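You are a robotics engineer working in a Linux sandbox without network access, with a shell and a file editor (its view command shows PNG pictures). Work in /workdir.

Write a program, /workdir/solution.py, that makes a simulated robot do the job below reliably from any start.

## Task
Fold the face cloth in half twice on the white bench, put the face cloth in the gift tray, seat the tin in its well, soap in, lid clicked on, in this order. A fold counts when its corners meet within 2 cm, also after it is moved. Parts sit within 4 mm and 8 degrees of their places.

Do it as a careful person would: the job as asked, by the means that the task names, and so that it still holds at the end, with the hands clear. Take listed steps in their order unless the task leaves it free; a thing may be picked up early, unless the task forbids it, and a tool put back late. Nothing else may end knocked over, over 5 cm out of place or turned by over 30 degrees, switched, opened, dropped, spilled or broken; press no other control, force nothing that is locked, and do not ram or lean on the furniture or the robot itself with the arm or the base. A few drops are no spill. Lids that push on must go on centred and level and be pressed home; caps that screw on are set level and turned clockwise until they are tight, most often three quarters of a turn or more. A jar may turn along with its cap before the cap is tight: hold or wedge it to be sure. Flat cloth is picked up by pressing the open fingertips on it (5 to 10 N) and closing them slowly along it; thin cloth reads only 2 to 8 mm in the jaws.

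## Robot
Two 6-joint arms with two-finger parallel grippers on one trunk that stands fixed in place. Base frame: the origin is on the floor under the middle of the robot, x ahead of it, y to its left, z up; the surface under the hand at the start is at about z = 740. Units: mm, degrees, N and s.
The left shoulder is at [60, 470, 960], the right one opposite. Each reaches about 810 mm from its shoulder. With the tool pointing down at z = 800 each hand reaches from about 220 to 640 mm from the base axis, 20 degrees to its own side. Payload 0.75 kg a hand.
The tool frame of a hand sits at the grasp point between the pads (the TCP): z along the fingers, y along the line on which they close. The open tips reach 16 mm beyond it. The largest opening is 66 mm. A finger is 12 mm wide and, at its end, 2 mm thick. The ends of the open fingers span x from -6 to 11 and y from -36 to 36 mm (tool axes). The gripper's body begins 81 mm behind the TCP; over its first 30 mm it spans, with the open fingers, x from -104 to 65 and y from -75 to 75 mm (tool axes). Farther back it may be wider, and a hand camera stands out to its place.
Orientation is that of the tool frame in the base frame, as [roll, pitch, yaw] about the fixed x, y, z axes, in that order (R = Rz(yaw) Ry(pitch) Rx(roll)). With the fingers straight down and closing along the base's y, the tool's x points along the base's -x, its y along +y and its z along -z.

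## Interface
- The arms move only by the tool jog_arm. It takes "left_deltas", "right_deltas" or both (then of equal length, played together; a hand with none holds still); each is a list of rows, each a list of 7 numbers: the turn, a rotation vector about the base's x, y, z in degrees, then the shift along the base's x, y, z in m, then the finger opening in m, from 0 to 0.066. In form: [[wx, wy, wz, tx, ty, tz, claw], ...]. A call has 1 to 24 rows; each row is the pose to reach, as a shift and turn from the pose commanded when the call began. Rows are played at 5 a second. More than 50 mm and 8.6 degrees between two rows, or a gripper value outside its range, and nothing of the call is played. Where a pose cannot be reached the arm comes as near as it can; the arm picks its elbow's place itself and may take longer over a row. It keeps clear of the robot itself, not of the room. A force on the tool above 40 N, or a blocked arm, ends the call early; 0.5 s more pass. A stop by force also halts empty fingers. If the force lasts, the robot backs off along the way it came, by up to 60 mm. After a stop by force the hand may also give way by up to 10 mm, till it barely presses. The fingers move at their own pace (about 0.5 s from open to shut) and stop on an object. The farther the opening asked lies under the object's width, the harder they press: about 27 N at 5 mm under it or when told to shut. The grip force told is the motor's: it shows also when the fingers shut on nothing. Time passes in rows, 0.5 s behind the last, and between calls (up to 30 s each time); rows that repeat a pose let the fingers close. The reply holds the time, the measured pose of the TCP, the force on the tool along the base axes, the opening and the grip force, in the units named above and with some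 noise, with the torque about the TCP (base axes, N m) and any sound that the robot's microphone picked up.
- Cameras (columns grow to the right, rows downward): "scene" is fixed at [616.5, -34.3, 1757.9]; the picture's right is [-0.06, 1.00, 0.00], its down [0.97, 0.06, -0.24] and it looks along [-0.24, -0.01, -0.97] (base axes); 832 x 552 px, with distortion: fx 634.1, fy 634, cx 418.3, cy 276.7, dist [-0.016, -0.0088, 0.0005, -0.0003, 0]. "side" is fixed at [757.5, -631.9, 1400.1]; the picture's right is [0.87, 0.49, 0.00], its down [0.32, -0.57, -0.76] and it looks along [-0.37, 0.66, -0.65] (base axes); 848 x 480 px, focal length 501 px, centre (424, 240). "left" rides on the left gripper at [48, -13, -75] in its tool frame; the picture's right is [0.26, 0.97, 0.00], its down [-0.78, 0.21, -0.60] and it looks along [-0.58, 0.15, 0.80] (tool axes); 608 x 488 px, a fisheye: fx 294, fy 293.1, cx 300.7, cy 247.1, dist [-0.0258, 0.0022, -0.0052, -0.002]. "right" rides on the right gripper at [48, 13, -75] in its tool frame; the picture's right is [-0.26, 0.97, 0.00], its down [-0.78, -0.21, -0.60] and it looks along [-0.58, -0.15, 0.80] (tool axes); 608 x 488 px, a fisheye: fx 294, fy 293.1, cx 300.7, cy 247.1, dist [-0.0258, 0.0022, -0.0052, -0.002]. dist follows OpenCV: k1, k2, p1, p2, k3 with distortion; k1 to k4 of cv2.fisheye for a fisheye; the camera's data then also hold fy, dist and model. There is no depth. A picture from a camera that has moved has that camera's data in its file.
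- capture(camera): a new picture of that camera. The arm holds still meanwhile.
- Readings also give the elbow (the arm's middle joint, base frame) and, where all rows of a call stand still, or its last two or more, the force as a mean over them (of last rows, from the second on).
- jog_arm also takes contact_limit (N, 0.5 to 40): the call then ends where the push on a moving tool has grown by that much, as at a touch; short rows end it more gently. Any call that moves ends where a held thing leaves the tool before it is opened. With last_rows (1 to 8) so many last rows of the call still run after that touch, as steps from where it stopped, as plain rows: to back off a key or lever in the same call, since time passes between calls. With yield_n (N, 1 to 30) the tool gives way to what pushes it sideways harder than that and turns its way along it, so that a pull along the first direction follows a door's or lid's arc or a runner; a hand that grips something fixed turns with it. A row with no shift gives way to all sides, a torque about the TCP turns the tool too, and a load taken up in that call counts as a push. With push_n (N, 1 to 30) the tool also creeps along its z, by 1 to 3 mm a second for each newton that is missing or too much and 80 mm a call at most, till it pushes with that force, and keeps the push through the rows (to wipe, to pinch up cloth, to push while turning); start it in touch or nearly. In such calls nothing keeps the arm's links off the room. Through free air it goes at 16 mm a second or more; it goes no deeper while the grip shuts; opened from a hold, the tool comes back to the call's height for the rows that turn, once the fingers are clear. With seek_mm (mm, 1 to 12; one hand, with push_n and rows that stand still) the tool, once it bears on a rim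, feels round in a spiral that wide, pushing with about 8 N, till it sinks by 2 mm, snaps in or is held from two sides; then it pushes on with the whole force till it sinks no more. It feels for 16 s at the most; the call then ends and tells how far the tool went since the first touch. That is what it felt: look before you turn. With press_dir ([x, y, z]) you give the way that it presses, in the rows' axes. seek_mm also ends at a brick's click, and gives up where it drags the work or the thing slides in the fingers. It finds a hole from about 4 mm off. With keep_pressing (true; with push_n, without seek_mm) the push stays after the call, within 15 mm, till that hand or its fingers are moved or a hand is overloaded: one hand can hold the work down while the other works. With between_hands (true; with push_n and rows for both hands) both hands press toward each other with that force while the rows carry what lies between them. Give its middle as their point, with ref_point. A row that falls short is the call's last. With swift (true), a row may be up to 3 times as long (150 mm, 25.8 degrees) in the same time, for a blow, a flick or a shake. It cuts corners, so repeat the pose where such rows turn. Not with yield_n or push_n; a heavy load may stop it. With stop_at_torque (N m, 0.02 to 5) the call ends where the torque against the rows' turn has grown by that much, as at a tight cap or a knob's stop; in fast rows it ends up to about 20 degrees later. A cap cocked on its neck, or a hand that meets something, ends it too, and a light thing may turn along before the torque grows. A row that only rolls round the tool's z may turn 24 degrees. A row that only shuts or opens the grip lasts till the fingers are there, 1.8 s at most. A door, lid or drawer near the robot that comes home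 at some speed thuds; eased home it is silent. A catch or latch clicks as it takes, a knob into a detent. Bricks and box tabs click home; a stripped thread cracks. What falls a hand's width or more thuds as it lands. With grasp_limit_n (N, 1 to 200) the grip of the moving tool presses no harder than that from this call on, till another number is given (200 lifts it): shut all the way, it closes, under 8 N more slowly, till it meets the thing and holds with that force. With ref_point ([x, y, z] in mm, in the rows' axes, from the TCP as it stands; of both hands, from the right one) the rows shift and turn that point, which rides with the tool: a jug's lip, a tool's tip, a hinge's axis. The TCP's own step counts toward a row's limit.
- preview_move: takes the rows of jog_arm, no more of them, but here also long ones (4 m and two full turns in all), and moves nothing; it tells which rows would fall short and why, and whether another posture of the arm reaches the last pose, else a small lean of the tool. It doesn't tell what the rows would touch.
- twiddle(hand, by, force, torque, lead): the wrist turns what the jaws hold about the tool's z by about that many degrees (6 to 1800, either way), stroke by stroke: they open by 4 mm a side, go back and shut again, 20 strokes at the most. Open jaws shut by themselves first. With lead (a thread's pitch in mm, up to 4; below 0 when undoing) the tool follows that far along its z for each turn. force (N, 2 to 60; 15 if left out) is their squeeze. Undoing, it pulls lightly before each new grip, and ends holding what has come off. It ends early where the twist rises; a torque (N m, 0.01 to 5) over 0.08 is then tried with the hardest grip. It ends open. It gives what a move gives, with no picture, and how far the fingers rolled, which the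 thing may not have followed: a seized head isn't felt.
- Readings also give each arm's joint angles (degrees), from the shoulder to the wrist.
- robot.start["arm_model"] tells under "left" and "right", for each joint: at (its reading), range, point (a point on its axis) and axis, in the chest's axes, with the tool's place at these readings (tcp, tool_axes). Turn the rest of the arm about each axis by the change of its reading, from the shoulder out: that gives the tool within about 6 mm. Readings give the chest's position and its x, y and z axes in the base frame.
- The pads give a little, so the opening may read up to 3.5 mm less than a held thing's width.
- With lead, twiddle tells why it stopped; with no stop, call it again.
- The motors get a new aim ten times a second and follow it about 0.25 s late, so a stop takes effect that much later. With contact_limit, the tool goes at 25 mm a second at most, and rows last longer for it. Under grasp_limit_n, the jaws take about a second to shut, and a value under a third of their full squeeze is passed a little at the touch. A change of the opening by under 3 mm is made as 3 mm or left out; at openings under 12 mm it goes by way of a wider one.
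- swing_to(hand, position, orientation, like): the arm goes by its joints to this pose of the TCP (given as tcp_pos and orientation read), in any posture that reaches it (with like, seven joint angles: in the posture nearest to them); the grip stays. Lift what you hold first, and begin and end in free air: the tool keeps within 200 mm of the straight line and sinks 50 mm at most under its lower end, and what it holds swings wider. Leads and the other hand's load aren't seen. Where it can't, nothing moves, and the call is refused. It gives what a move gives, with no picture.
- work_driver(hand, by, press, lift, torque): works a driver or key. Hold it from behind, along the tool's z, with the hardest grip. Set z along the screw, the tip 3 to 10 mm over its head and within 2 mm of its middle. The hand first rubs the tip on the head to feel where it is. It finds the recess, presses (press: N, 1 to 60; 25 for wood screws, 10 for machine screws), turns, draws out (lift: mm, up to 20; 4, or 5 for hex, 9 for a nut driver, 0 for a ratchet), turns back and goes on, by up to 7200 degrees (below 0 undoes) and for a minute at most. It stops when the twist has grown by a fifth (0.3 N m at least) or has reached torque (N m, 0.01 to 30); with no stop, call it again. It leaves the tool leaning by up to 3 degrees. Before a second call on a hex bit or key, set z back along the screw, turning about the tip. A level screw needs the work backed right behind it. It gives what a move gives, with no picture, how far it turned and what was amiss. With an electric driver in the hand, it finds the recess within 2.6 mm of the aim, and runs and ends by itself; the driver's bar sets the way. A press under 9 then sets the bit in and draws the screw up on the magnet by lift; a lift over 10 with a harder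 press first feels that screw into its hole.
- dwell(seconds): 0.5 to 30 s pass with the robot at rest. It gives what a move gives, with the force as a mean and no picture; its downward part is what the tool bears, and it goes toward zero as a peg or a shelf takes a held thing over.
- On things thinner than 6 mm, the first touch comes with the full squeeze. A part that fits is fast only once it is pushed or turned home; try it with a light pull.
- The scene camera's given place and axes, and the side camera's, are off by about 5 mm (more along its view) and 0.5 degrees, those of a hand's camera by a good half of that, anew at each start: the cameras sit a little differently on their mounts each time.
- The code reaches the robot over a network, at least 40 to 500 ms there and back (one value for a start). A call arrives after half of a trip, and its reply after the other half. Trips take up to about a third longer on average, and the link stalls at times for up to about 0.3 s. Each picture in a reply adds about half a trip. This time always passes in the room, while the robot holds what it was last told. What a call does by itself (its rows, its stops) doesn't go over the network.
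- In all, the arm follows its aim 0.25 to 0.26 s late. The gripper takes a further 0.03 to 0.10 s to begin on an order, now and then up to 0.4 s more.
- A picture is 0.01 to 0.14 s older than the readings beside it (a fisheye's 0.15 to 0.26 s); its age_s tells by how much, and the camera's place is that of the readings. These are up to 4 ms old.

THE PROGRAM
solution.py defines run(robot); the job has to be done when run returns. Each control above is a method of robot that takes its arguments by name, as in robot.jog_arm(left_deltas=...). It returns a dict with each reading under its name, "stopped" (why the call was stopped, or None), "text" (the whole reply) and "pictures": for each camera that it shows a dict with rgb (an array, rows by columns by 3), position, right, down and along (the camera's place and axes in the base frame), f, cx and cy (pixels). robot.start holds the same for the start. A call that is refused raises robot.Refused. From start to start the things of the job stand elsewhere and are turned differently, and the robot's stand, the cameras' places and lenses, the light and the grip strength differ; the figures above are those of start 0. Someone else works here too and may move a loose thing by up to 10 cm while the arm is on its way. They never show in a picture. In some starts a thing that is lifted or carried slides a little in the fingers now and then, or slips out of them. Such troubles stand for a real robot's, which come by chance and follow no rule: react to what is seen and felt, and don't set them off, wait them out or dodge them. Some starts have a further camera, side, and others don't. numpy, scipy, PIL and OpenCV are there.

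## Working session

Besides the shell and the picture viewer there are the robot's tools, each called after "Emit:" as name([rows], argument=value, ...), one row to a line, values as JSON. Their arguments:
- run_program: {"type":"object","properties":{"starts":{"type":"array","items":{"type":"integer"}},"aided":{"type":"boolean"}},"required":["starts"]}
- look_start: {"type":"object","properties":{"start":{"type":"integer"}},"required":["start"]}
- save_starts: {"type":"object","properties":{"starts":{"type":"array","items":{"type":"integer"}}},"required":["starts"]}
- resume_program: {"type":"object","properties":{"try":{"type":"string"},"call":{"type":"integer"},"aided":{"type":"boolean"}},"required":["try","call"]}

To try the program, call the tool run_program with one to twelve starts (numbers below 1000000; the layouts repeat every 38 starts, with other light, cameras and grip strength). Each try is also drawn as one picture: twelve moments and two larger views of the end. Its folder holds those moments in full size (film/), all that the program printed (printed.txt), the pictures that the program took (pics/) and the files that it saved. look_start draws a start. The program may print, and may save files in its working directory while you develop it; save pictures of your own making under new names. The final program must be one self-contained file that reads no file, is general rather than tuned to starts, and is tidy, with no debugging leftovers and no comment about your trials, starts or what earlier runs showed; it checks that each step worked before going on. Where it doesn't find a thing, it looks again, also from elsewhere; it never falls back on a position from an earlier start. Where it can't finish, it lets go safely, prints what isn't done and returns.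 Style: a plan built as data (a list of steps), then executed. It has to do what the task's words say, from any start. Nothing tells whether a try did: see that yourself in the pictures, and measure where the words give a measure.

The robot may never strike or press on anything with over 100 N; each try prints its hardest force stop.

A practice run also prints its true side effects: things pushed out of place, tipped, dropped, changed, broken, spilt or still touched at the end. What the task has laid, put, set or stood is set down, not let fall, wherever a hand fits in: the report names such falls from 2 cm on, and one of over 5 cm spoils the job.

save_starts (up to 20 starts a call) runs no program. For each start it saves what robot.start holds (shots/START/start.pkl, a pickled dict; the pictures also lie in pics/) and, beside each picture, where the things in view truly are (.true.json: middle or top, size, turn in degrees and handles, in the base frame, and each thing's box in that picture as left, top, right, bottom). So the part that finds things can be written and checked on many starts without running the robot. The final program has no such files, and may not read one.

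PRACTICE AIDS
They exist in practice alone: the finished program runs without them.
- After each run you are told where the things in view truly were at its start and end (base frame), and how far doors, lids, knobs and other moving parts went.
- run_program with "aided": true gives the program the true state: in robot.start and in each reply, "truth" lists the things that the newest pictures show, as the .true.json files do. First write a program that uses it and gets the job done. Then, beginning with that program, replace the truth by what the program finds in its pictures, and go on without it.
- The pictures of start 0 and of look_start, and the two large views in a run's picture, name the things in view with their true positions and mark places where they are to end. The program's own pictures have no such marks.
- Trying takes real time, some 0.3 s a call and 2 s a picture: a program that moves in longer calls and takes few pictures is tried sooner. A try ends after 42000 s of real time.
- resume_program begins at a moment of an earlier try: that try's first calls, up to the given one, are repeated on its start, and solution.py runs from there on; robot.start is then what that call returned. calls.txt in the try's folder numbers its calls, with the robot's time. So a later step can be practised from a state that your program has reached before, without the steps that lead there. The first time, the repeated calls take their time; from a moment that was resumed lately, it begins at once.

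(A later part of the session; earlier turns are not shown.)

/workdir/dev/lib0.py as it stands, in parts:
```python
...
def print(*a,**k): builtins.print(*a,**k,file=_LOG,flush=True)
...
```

Emit:
run_program(starts=[115,122,124,125,129,131,133,136,137,138,139,151], aided=true)

```text
start 115: the program ran to its end; ended at 318 s after 186 calls; force stops 0; side effects: none; picture: runs/037_start115/film.png
truly, at the start (base frame, mm): face cloth middle [504.0, -229.0, 743.0], its own corners [[309.0, -124.0, 743.0], [396.0, -413.0, 743.0], [689.0, -330.0, 743.0], [601.0, -41.0, 743.0]], 100% lying open; white bench top [630.0, 140.0, 740.0], turned -90.0 degrees; gift tray top [532.0, 207.0, 745.0], turned -90.0 degrees; gift tray middle [532.0, 169.0, 754.0], turned -90.0 degrees; soap tin middle [289.0, 269.0, 760.0], turned 101.0 degrees; round soap middle [316.0, 155.0, 758.0], turned 90.0 degrees; soap tin lid middle [293.0, 33.0, 752.0], turned 10.0 degrees; tin board middle [316.0, 155.0, 743.0], turned -90.0 degrees
truly, at the end (base frame, mm): face cloth middle [504.0, -229.0, 743.0], its own corners [[309.0, -124.0, 743.0], [396.0, -413.0, 743.0], [689.0, -330.0, 743.0], [601.0, -41.0, 743.0]], 100% lying open; white bench top [630.0, 140.0, 740.0], turned -90.0 degrees; gift tray top [522.0, 216.0, 745.0], turned -92.0 degrees; gift tray middle [521.0, 178.0, 754.0], turned -92.0 degrees; soap tin middle [516.0, 67.0, 759.0], turned 156.0 degrees; round soap middle [515.0, 69.0, 760.0], turned 141.0 degrees; soap tin lid middle [516.0, 67.0, 770.0], turned 41.0 degrees; folded yellow t-shirt middle [454.0, 506.0, 775.0], turned -89.0 degrees; folded yellow t-shirt middle [471.0, 511.0, 755.0], turned -91.0 degrees; shirt board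 middle [460.0, 510.0, 743.0], turned -90.0 degrees; tin board middle [316.0, 155.0, 743.0], turned -90.0 degrees
-0 6>l-4 -0 -1 6>w4 -1 5>w-2 0 1 -0

start 122: the program ran to its end; ended at 220 s after 102 calls; force stops 0; side effects: gift lid is still touched; picture: runs/037_start122/film.png
truly, at the start (base frame, mm): face cloth middle [515.0, -216.0, 743.0], its own corners [[352.0, -65.0, 743.0], [365.0, -367.0, 743.0], [668.0, -361.0, 743.0], [656.0, -59.0, 743.0]], 100% lying open; white bench top [680.0, 190.0, 740.0], turned -90.0 degrees; gift tray top [564.0, 229.0, 745.0], turned -83.0 degrees; gift tray middle [569.0, 191.0, 754.0], turned -83.0 degrees; soap tin middle [286.0, 289.0, 756.0], turned -81.0 degrees; round soap middle [351.0, 195.0, 758.0], turned 90.0 degrees; soap tin lid middle [317.0, 109.0, 752.0], turned -119.0 degrees; tin board middle [351.0, 195.0, 743.0], turned -90.0 degrees
truly, at the end (base frame, mm): face cloth middle [515.0, -216.0, 743.0], its own corners [[352.0, -65.0, 743.0], [365.0, -367.0, 743.0], [668.0, -361.0, 743.0], [656.0, -59.0, 743.0]], 100% lying open; white bench top [680.0, 190.0, 740.0], turned -90.0 degrees; gift tray top [557.0, 235.0, 745.0], turned -85.0 degrees; gift tray middle [561.0, 197.0, 754.0], turned -85.0 degrees; soap tin middle [570.0, 86.0, 759.0], turned 25.0 degrees; round soap middle [570.0, 87.0, 760.0], turned 161.0 degrees; soap tin lid middle [578.0, 84.0, 801.0], turned -37.0 degrees; tin board middle [351.0, 195.0, 743.0], turned -90.0 degrees
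0 1 5>l-6 <run_path>.Trouble: no mouth

start 124: the program ran to its end; ended at 165 s after 78 calls; force stops 0; side effects: none; picture: runs/037_start124/film.png
truly, at the start (base frame, mm): face cloth middle [541.0, -204.0, 743.0], its own corners [[408.0, -27.0, 743.0], [366.0, -326.0, 743.0], [665.0, -374.0, 743.0], [707.0, -75.0, 743.0]], 100% lying open; white bench top [680.0, 190.0, 740.0], turned -90.0 degrees; gift tray top [573.0, 240.0, 745.0], turned -90.0 degrees; gift tray middle [573.0, 202.0, 754.0], turned -90.0 degrees; soap tin middle [324.0, 330.0, 760.0], turned 124.0 degrees; round soap middle [366.0, 205.0, 758.0], turned 90.0 degrees; soap tin lid middle [343.0, 114.0, 752.0], turned -164.0 degrees; tin board middle [366.0, 205.0, 743.0], turned -90.0 degrees; folded yellow t-shirt middle [504.0, 556.0, 775.0], turned -89.0 degrees; folded yellow t-shirt middle [521.0, 561.0, 755.0], turned -91.0 degrees; shirt board middle [510.0, 560.0, 743.0], turned -90.0 degrees
truly, at the end (base frame, mm): face cloth middle [541.0, -204.0, 743.0], its own corners [[408.0, -27.0, 743.0], [366.0, -326.0, 743.0], [665.0, -374.0, 743.0], [707.0, -75.0, 743.0]], 100% lying open; white bench top [680.0, 190.0, 740.0], turned -90.0 degrees; gift tray top [573.0, 239.0, 745.0], turned -90.0 degrees; gift tray middle [573.0, 202.0, 754.0], turned -90.0 degrees; soap tin middle [572.0, 89.0, 759.0], turned -163.0 degrees; round soap middle [571.0, 90.0, 760.0], turned 152.0 degrees; soap tin lid middle [579.0, 88.0, 776.0], turned -82.0 degrees; tin board middle [366.0, 205.0, 743.0], turned -90.0 degrees
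<run_path>.Trouble: move stopped: stopped in row 4 (left hand): the held thing left the tool; the commanded pose is now the measured one

start 125: the program ran to its end; ended at 449 s after 232 calls; force stops 0; side effects: none; picture: runs/037_start125/film.png
truly, at the start (base frame, mm): face cloth middle [516.0, -167.0, 743.0], its own corners [[356.0, -14.0, 743.0], [363.0, -316.0, 743.0], [667.0, -314.0, 743.0], [659.0, -12.0, 743.0]], 100% lying open; white bench top [680.0, 190.0, 740.0], turned -90.0 degrees; gift tray top [556.0, 244.0, 745.0], turned -86.0 degrees; gift tray middle [558.0, 207.0, 754.0], turned -86.0 degrees; soap tin middle [325.0, 339.0, 760.0], turned -92.0 degrees; round soap middle [366.0, 205.0, 758.0], turned 90.0 degrees; soap tin lid middle [366.0, 115.0, 752.0], turned 90.0 degrees; tin board middle [366.0, 205.0, 743.0], turned -90.0 degrees; folded yellow t-shirt middle [504.0, 556.0, 775.0], turned -89.0 degrees
truly, at the end (base frame, mm): face cloth middle [516.0, -167.0, 743.0], its own corners [[356.0, -14.0, 743.0], [363.0, -316.0, 743.0], [667.0, -314.0, 743.0], [659.0, -12.0, 743.0]], 100% lying open; white bench top [680.0, 190.0, 740.0], turned -90.0 degrees; gift tray top [550.0, 246.0, 745.0], turned -87.0 degrees; gift tray middle [552.0, 209.0, 754.0], turned -87.0 degrees; soap tin middle [557.0, 98.0, 759.0], turned -16.0 degrees; round soap middle [557.0, 98.0, 760.0], turned 162.0 degrees; soap tin lid middle [557.0, 98.0, 770.0], turned 144.0 degrees; folded yellow t-shirt middle [504.0, 556.0, 775.0], turned -89.0 degrees; folded yellow t-shirt middle [521.0, 561.0, 755.0], turned -91.0 degrees; shirt board middle [510.0, 560.0, 743.0], turned -90.0 degrees; tin board middle [366.0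, 205.0, 743.0], turned -90.0 degrees
seat the tin in its well: move stopped: stopped in row 9 (left hand): the held thing left the tool; the commanded pose is now the measured one
5>e-4 5>l-4 5>w-2 5>l-6 6>w5 5>e-3 0 5>e-3 1 5>e-4 click the lid on: not achieved in this attempt

start 129: the program ran to its end; ended at 416 s after 202 calls; force stops 0; side effects: gift lid is still touched; picture: runs/037_start129/film.png
truly, at the start (base frame, mm): face cloth middle [480.0, -226.0, 743.0], its own corners [[315.0, -78.0, 743.0], [332.0, -380.0, 743.0], [636.0, -368.0, 743.0], [618.0, -66.0, 743.0]], 100% lying open; white bench top [680.0, 190.0, 740.0], turned -90.0 degrees; gift tray top [572.0, 248.0, 745.0], turned -85.0 degrees; gift tray middle [575.0, 211.0, 754.0], turned -85.0 degrees; soap tin middle [332.0, 336.0, 760.0], turned -1.0 degrees; round soap middle [349.0, 230.0, 758.0], turned 88.0 degrees; soap tin lid middle [347.0, 140.0, 752.0], turned 88.0 degrees; tin board middle [349.0, 230.0, 743.0], turned -92.0 degrees
truly, at the end (base frame, mm): face cloth middle [480.0, -226.0, 743.0], its own corners [[315.0, -78.0, 743.0], [332.0, -380.0, 743.0], [636.0, -368.0, 743.0], [618.0, -66.0, 743.0]], 100% lying open; white bench top [680.0, 190.0, 740.0], turned -90.0 degrees; gift tray top [564.0, 255.0, 745.0], turned -86.0 degrees; gift tray middle [566.0, 217.0, 754.0], turned -86.0 degrees; soap tin middle [573.0, 105.0, 759.0], turned 72.0 degrees; round soap middle [573.0, 106.0, 760.0], turned 152.0 degrees; soap tin lid middle [565.0, 115.0, 786.0], turned 170.0 degrees; tin board middle [349.0, 230.0, 743.0], turned -92.0 degrees; folded yellow t-shirt middle [504.0, 556.0, 775.0], turned -89.0 degrees
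seat the tin in its well: the tin has moved
seat the tin in its well: not achieved in this attempt
0 -0 2 -2 5>l-9 5>w1 5>l5 8>w8 <run_path>.Trouble: no mouth

start 131: the program ran to its end; ended at 231 s after 108 calls; force stops 0; side effects: none; picture: runs/037_start131/film.png
truly, at the start (base frame, mm): face cloth middle [486.0, -248.0, 743.0], its own corners [[281.0, -165.0, 743.0], [399.0, -442.0, 743.0], [681.0, -328.0, 743.0], [562.0, -51.0, 743.0]], 100% lying open; white bench top [630.0, 140.0, 740.0], turned -90.0 degrees; gift tray top [530.0, 193.0, 745.0], turned -90.0 degrees; gift tray middle [530.0, 156.0, 754.0], turned -90.0 degrees; soap tin middle [291.0, 289.0, 760.0], turned -168.0 degrees; round soap middle [316.0, 155.0, 758.0], turned 90.0 degrees; soap tin lid middle [300.0, 79.0, 752.0], turned -33.0 degrees; tin board middle [316.0, 155.0, 743.0], turned -90.0 degrees; folded yellow t-shirt middle [454.0, 506.0, 775.0], turned -89.0 degrees; folded yellow t-shirt middle [471.0, 511.0, 755.0], turned -91.0 degrees; shirt board middle [460.0, 510.0, 743.0], turned -90.0 degrees
truly, at the end (base frame, mm): face cloth middle [486.0, -248.0, 743.0], its own corners [[281.0, -165.0, 743.0], [399.0, -442.0, 743.0], [681.0, -328.0, 743.0], [562.0, -51.0, 743.0]], 100% lying open; white bench top [630.0, 140.0, 740.0], turned -90.0 degrees; gift tray top [530.0, 193.0, 745.0], turned -91.0 degrees; gift tray middle [530.0, 156.0, 754.0], turned -91.0 degrees; soap tin middle [529.0, 43.0, 759.0], turned -113.0 degrees; round soap middle [372.0, 91.0, 756.0], turned 148.0 degrees; soap tin lid middle [300.0, 79.0, 752.0], turned -33.0 degrees; tin board middle [316.0, 155.0, 743.0], turned -90.0 degrees
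put the soap in the tin: move stopped: stopped in row 12 (left hand): the held thing left the tool; the commanded pose is now the measured one
put the soap in the tin: not achieved in this attempt
put the soap in the tin: the soap has moved
put the soap in the tin: not achieved in this attempt
put the soap in the tin: the soap has moved
put the soap in the tin: not achieved in this attempt
put the soap in the tin: the soap has moved
put the soap in the tin: not achieved in this attempt
put the soap in the tin: the soap has slipped
put the soap in the tin: not achieved in this attempt
FAILED put the soap in the tin

start 133: the program ran to its end; ended at 422 s after 212 calls; force stops 0; side effects: gift tray is still touched; gift lid is still touched; picture: runs/037_start133/film.png
truly, at the start (base frame, mm): face cloth middle [516.0, -221.0, 743.0], its own corners [[322.0, -114.0, 743.0], [407.0, -404.0, 743.0], [700.0, -324.0, 743.0], [615.0, -34.0, 743.0]], 100% lying open; white bench top [680.0, 190.0, 740.0], turned -90.0 degrees; gift tray top [551.0, 244.0, 745.0], turned -92.0 degrees; gift tray middle [550.0, 207.0, 754.0], turned -92.0 degrees; soap tin middle [325.0, 294.0, 760.0], turned -153.0 degrees; round soap middle [359.0, 213.0, 758.0], turned 89.0 degrees; soap tin lid middle [340.0, 73.0, 752.0], turned -76.0 degrees; tin board middle [359.0, 213.0, 743.0], turned -91.0 degrees
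truly, at the end (base frame, mm): face cloth middle [516.0, -221.0, 743.0], its own corners [[322.0, -114.0, 743.0], [407.0, -404.0, 743.0], [700.0, -324.0, 743.0], [615.0, -34.0, 743.0]], 100% lying open; white bench top [680.0, 190.0, 740.0], turned -90.0 degrees; gift tray top [548.0, 246.0, 745.0], turned -93.0 degrees; gift tray middle [546.0, 209.0, 754.0], turned -93.0 degrees; soap tin middle [541.0, 98.0, 759.0], turned -70.0 degrees; round soap middle [540.0, 99.0, 760.0], turned 154.0 degrees; soap tin lid middle [516.0, 130.0, 778.0], turned -61.0 degrees; tin board middle [359.0, 213.0, 743.0], turned -91.0 degrees; folded yellow t-shirt middle [504.0, 556.0, 775.0], turned -89.0 degrees; shirt board middle [510.0, 560.0, 743.0], turned -90.0 degrees; folded yellow t-shirt middle [521.0, 561.0, 755.0], turned -91.0 degrees
0 3>l-3 5>w3 3 5>w4 4>e-4 -2 5>e-5 5>l-0 <run_path>.Trouble: the lid has slipped

start 136: the program ran to its end; ended at 361 s after 214 calls; force stops 0; side effects: none; picture: runs/037_start136/film.png
truly, at the start (base frame, mm): face cloth middle [517.0, -96.0, 743.0], its own corners [[343.0, 41.0, 743.0], [379.0, -259.0, 743.0], [681.0, -228.0, 743.0], [645.0, 72.0, 743.0]], 100% lying open; white bench top [680.0, 240.0, 740.0], turned -90.0 degrees; gift tray top [559.0, 285.0, 745.0], turned -95.0 degrees; gift tray middle [555.0, 247.0, 754.0], turned -95.0 degrees; soap tin middle [339.0, 369.0, 760.0], turned -118.0 degrees; round soap middle [361.0, 247.0, 758.0], turned 92.0 degrees; soap tin lid middle [337.0, 126.0, 752.0], turned 68.0 degrees; tin board middle [361.0, 247.0, 743.0], turned -88.0 degrees; folded yellow t-shirt middle [504.0, 606.0, 775.0], turned -89.0 degrees
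truly, at the end (base frame, mm): face cloth middle [517.0, -96.0, 743.0], its own corners [[343.0, 41.0, 743.0], [379.0, -259.0, 743.0], [681.0, -228.0, 743.0], [645.0, 72.0, 743.0]], 100% lying open; white bench top [680.0, 240.0, 740.0], turned -90.0 degrees; gift tray top [543.0, 293.0, 745.0], turned -99.0 degrees; gift tray middle [537.0, 256.0, 754.0], turned -99.0 degrees; soap tin middle [517.0, 146.0, 759.0], turned -77.0 degrees; round soap middle [515.0, 147.0, 760.0], turned 136.0 degrees; soap tin lid middle [517.0, 146.0, 770.0], turned 68.0 degrees; folded yellow t-shirt middle [504.0, 606.0, 775.0], turned -89.0 degrees; folded yellow t-shirt middle [521.0, 611.0, 755.0], turned -91.0 degrees; shirt board middle [510.0, 610.0, 743.0], turned -90.0 degrees; tin board middle [358.0, 248.0, 743.0], turned -89.0 degrees
put the soap in the tin: the soap has moved
put the soap in the tin: not achieved in this attempt
5>l-1 5>w-3 -1 0 0 0 -1 3 5>w-1 -1

start 137: the program ran to its end; ended at 348 s after 201 calls; force stops 0; side effects: none; picture: runs/037_start137/film.png
truly, at the start (base frame, mm): face cloth middle [467.0, -146.0, 743.0], its own corners [[287.0, -17.0, 743.0], [337.0, -315.0, 743.0], [638.0, -270.0, 743.0], [587.0, 28.0, 743.0]], 100% lying open; white bench top [680.0, 190.0, 740.0], turned -90.0 degrees; gift tray top [546.0, 251.0, 745.0], turned -90.0 degrees; gift tray middle [546.0, 213.0, 754.0], turned -90.0 degrees; soap tin middle [311.0, 321.0, 758.0], turned -91.0 degrees; round soap middle [364.0, 214.0, 758.0], turned 90.0 degrees; soap tin lid middle [316.0, 144.0, 752.0], turned -168.0 degrees; folded yellow t-shirt middle [504.0, 556.0, 775.0], turned -89.0 degrees; tin board middle [364.0,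 214.0, 743.0], turned -90.0 degrees; folded yellow t-shirt middle [521.0, 561.0, 755.0], turned -91.0 degrees; shirt board middle [510.0, 560.0, 743.0], turned -90.0 degrees
truly, at the end (base frame, mm): face cloth middle [467.0, -146.0, 743.0], its own corners [[287.0, -17.0, 743.0], [337.0, -315.0, 743.0], [638.0, -270.0, 743.0], [587.0, 28.0, 743.0]], 100% lying open; white bench top [680.0, 190.0, 740.0], turned -90.0 degrees; gift tray top [535.0, 257.0, 745.0], turned -92.0 degrees; gift tray middle [534.0, 220.0, 754.0], turned -92.0 degrees; soap tin middle [529.0, 109.0, 759.0], turned 163.0 degrees; round soap middle [530.0, 109.0, 760.0], turned 30.0 degrees; soap tin lid middle [529.0, 109.0, 770.0], turned 141.0 degrees; folded yellow t-shirt middle [504.0, 556.0, 775.0], turned -89.0 degrees; folded yellow t-shirt middle [521.0, 561.0, 755.0], turned -91.0 degrees; shirt board middle [510.0, 560.0, 743.0], turned -90.0 degrees; tin board middle [364.0, 214.0, 743.0], turned -90.0 degrees
3 3>w-1 5>e-4 5>w5 -0 5>l-3 -0 -2 -1 4>l-5

start 138: the program ran to its end; ended at 565 s after 260 calls; force stops 0; side effects: none; picture: runs/037_start138/film.png
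truly, at the start (base frame, mm): face cloth middle [525.0, -134.0, 743.0], its own corners [[320.0, -49.0, 743.0], [437.0, -328.0, 743.0], [719.0, -215.0, 743.0], [602.0, 63.0, 743.0]], 100% lying open; white bench top [680.0, 240.0, 740.0], turned -90.0 degrees; gift tray top [542.0, 279.0, 745.0], turned -87.0 degrees; gift tray middle [544.0, 242.0, 754.0], turned -87.0 degrees; soap tin middle [318.0, 389.0, 759.0], turned -126.0 degrees; round soap middle [366.0, 255.0, 758.0], turned 90.0 degrees; soap tin lid middle [352.0, 175.0, 752.0], turned 71.0 degrees; tin board middle [366.0, 255.0, 743.0], turned -90.0 degrees; folded yellow t-shirt middle [504.0, 606.0, 775.0], turned -89.0 degrees; folded yellow t-shirt middle [521.0, 611.0, 755.0], turned -91.0 degrees; shirt board middle [510.0, 610.0, 743.0], turned -90.0 degrees
truly, at the end (base frame, mm): face cloth middle [525.0, -134.0, 743.0], its own corners [[320.0, -49.0, 743.0], [437.0, -328.0, 743.0], [719.0, -215.0, 743.0], [602.0, 63.0, 743.0]], 100% lying open; white bench top [680.0, 240.0, 740.0], turned -90.0 degrees; gift tray top [536.0, 282.0, 745.0], turned -88.0 degrees; gift tray middle [537.0, 245.0, 754.0], turned -88.0 degrees; soap tin middle [540.0, 133.0, 759.0], turned -37.0 degrees; round soap middle [540.0, 133.0, 760.0], turned 157.0 degrees; soap tin lid middle [540.0, 133.0, 770.0], turned 147.0 degrees; folded yellow t-shirt middle [504.0, 606.0, 775.0], turned -89.0 degrees; folded yellow t-shirt middle [521.0, 611.0, 755.0], turned -91.0 degrees; shirt board middle [510.0, 610.0, 743.0], turned -90.0 degrees; tin board middle [367.0, 255.0, 743.0], turned -90.0 degrees
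seat the tin in its well: move stopped: stopped in row 3 (left hand): the held thing left the tool; the commanded pose is now the measured one
seat the tin in its well: not achieved in this attempt
5>w4 5>e2 5>l0 -1 5>l-4 5>w5 -3 2 5>e3 5>w5

start 139: the program ran to its end; ended at 260 s after 138 calls; force stops 0; side effects: gift lid is still touched; picture: runs/037_start139/film.png
truly, at the start (base frame, mm): face cloth middle [550.0, -177.0, 743.0], its own corners [[342.0, -100.0, 743.0], [470.0, -374.0, 743.0], [747.0, -251.0, 743.0], [620.0, 22.0, 743.0]], 100% lying open; white bench top [680.0, 190.0, 740.0], turned -90.0 degrees; gift tray top [563.0, 239.0, 745.0], turned -92.0 degrees; gift tray middle [561.0, 201.0, 754.0], turned -92.0 degrees; soap tin middle [333.0, 354.0, 758.0], turned 178.0 degrees; round soap middle [366.0, 205.0, 758.0], turned 90.0 degrees; soap tin lid middle [318.0, 123.0, 752.0], turned 29.0 degrees; tin board middle [366.0, 205.0, 743.0], turned -90.0 degrees
truly, at the end (base frame, mm): face cloth middle [550.0, -177.0, 743.0], its own corners [[342.0, -100.0, 743.0], [470.0, -374.0, 743.0], [747.0, -251.0, 743.0], [620.0, 22.0, 743.0]], 100% lying open; white bench top [680.0, 190.0, 740.0], turned -90.0 degrees; gift tray top [552.0, 234.0, 745.0], turned -95.0 degrees; gift tray middle [549.0, 197.0, 754.0], turned -95.0 degrees; soap tin middle [538.0, 84.0, 759.0], turned -143.0 degrees; round soap middle [537.0, 84.0, 760.0], turned 148.0 degrees; soap tin lid middle [541.0, 83.0, 801.0], turned 16.0 degrees; tin board middle [366.0, 205.0, 743.0], turned -90.0 degrees
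-1 5>e-6 5>l-12 1 3>l-0 <run_path>.Trouble: no mouth

start 151: the program ran to its end; ended at 497 s after 246 calls; force stops 0; side effects: none; picture: runs/037_start151/film.png
truly, at the start (base frame, mm): face cloth middle [532.0, -252.0, 743.0], its own corners [[369.0, -102.0, 743.0], [382.0, -403.0, 743.0], [686.0, -396.0, 743.0], [672.0, -95.0, 743.0]], 100% lying open; white bench top [680.0, 140.0, 740.0], turned -90.0 degrees; gift tray top [575.0, 181.0, 745.0], turned -97.0 degrees; gift tray middle [571.0, 144.0, 754.0], turned -97.0 degrees; soap tin middle [346.0, 227.0, 760.0], turned 19.0 degrees; round soap middle [366.0, 155.0, 758.0], turned 90.0 degrees; soap tin lid middle [333.0, 16.0, 750.0], turned 111.0 degrees; tin board middle [366.0, 155.0, 743.0], turned -90.0 degrees
truly, at the end (base frame, mm): face cloth middle [532.0, -252.0, 743.0], its own corners [[369.0, -102.0, 743.0], [382.0, -403.0, 743.0], [686.0, -396.0, 743.0], [672.0, -95.0, 743.0]], 100% lying open; white bench top [680.0, 140.0, 740.0], turned -90.0 degrees; gift tray top [566.0, 189.0, 745.0], turned -100.0 degrees; gift tray middle [559.0, 152.0, 754.0], turned -100.0 degrees; soap tin middle [540.0, 43.0, 759.0], turned 80.0 degrees; round soap middle [541.0, 42.0, 760.0], turned 162.0 degrees; soap tin lid middle [540.0, 43.0, 770.0], turned 164.0 degrees; folded yellow t-shirt middle [504.0, 506.0, 775.0], turned -89.0 degrees; folded yellow t-shirt middle [521.0, 511.0, 755.0], turned -91.0 degrees; shirt board middle [510.0, 510.0, 743.0], turned -90.0 degrees; tin board middle [366.0, 155.0, 743.0], turned -90.0 degrees
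put the soap in the tin: the soap has moved
put the soap in the tin: not achieved in this attempt
1 5>l-5 5>w-2 5>l-1 5>w5 -2 5>w5 5>e-4 5>l-4 1
```

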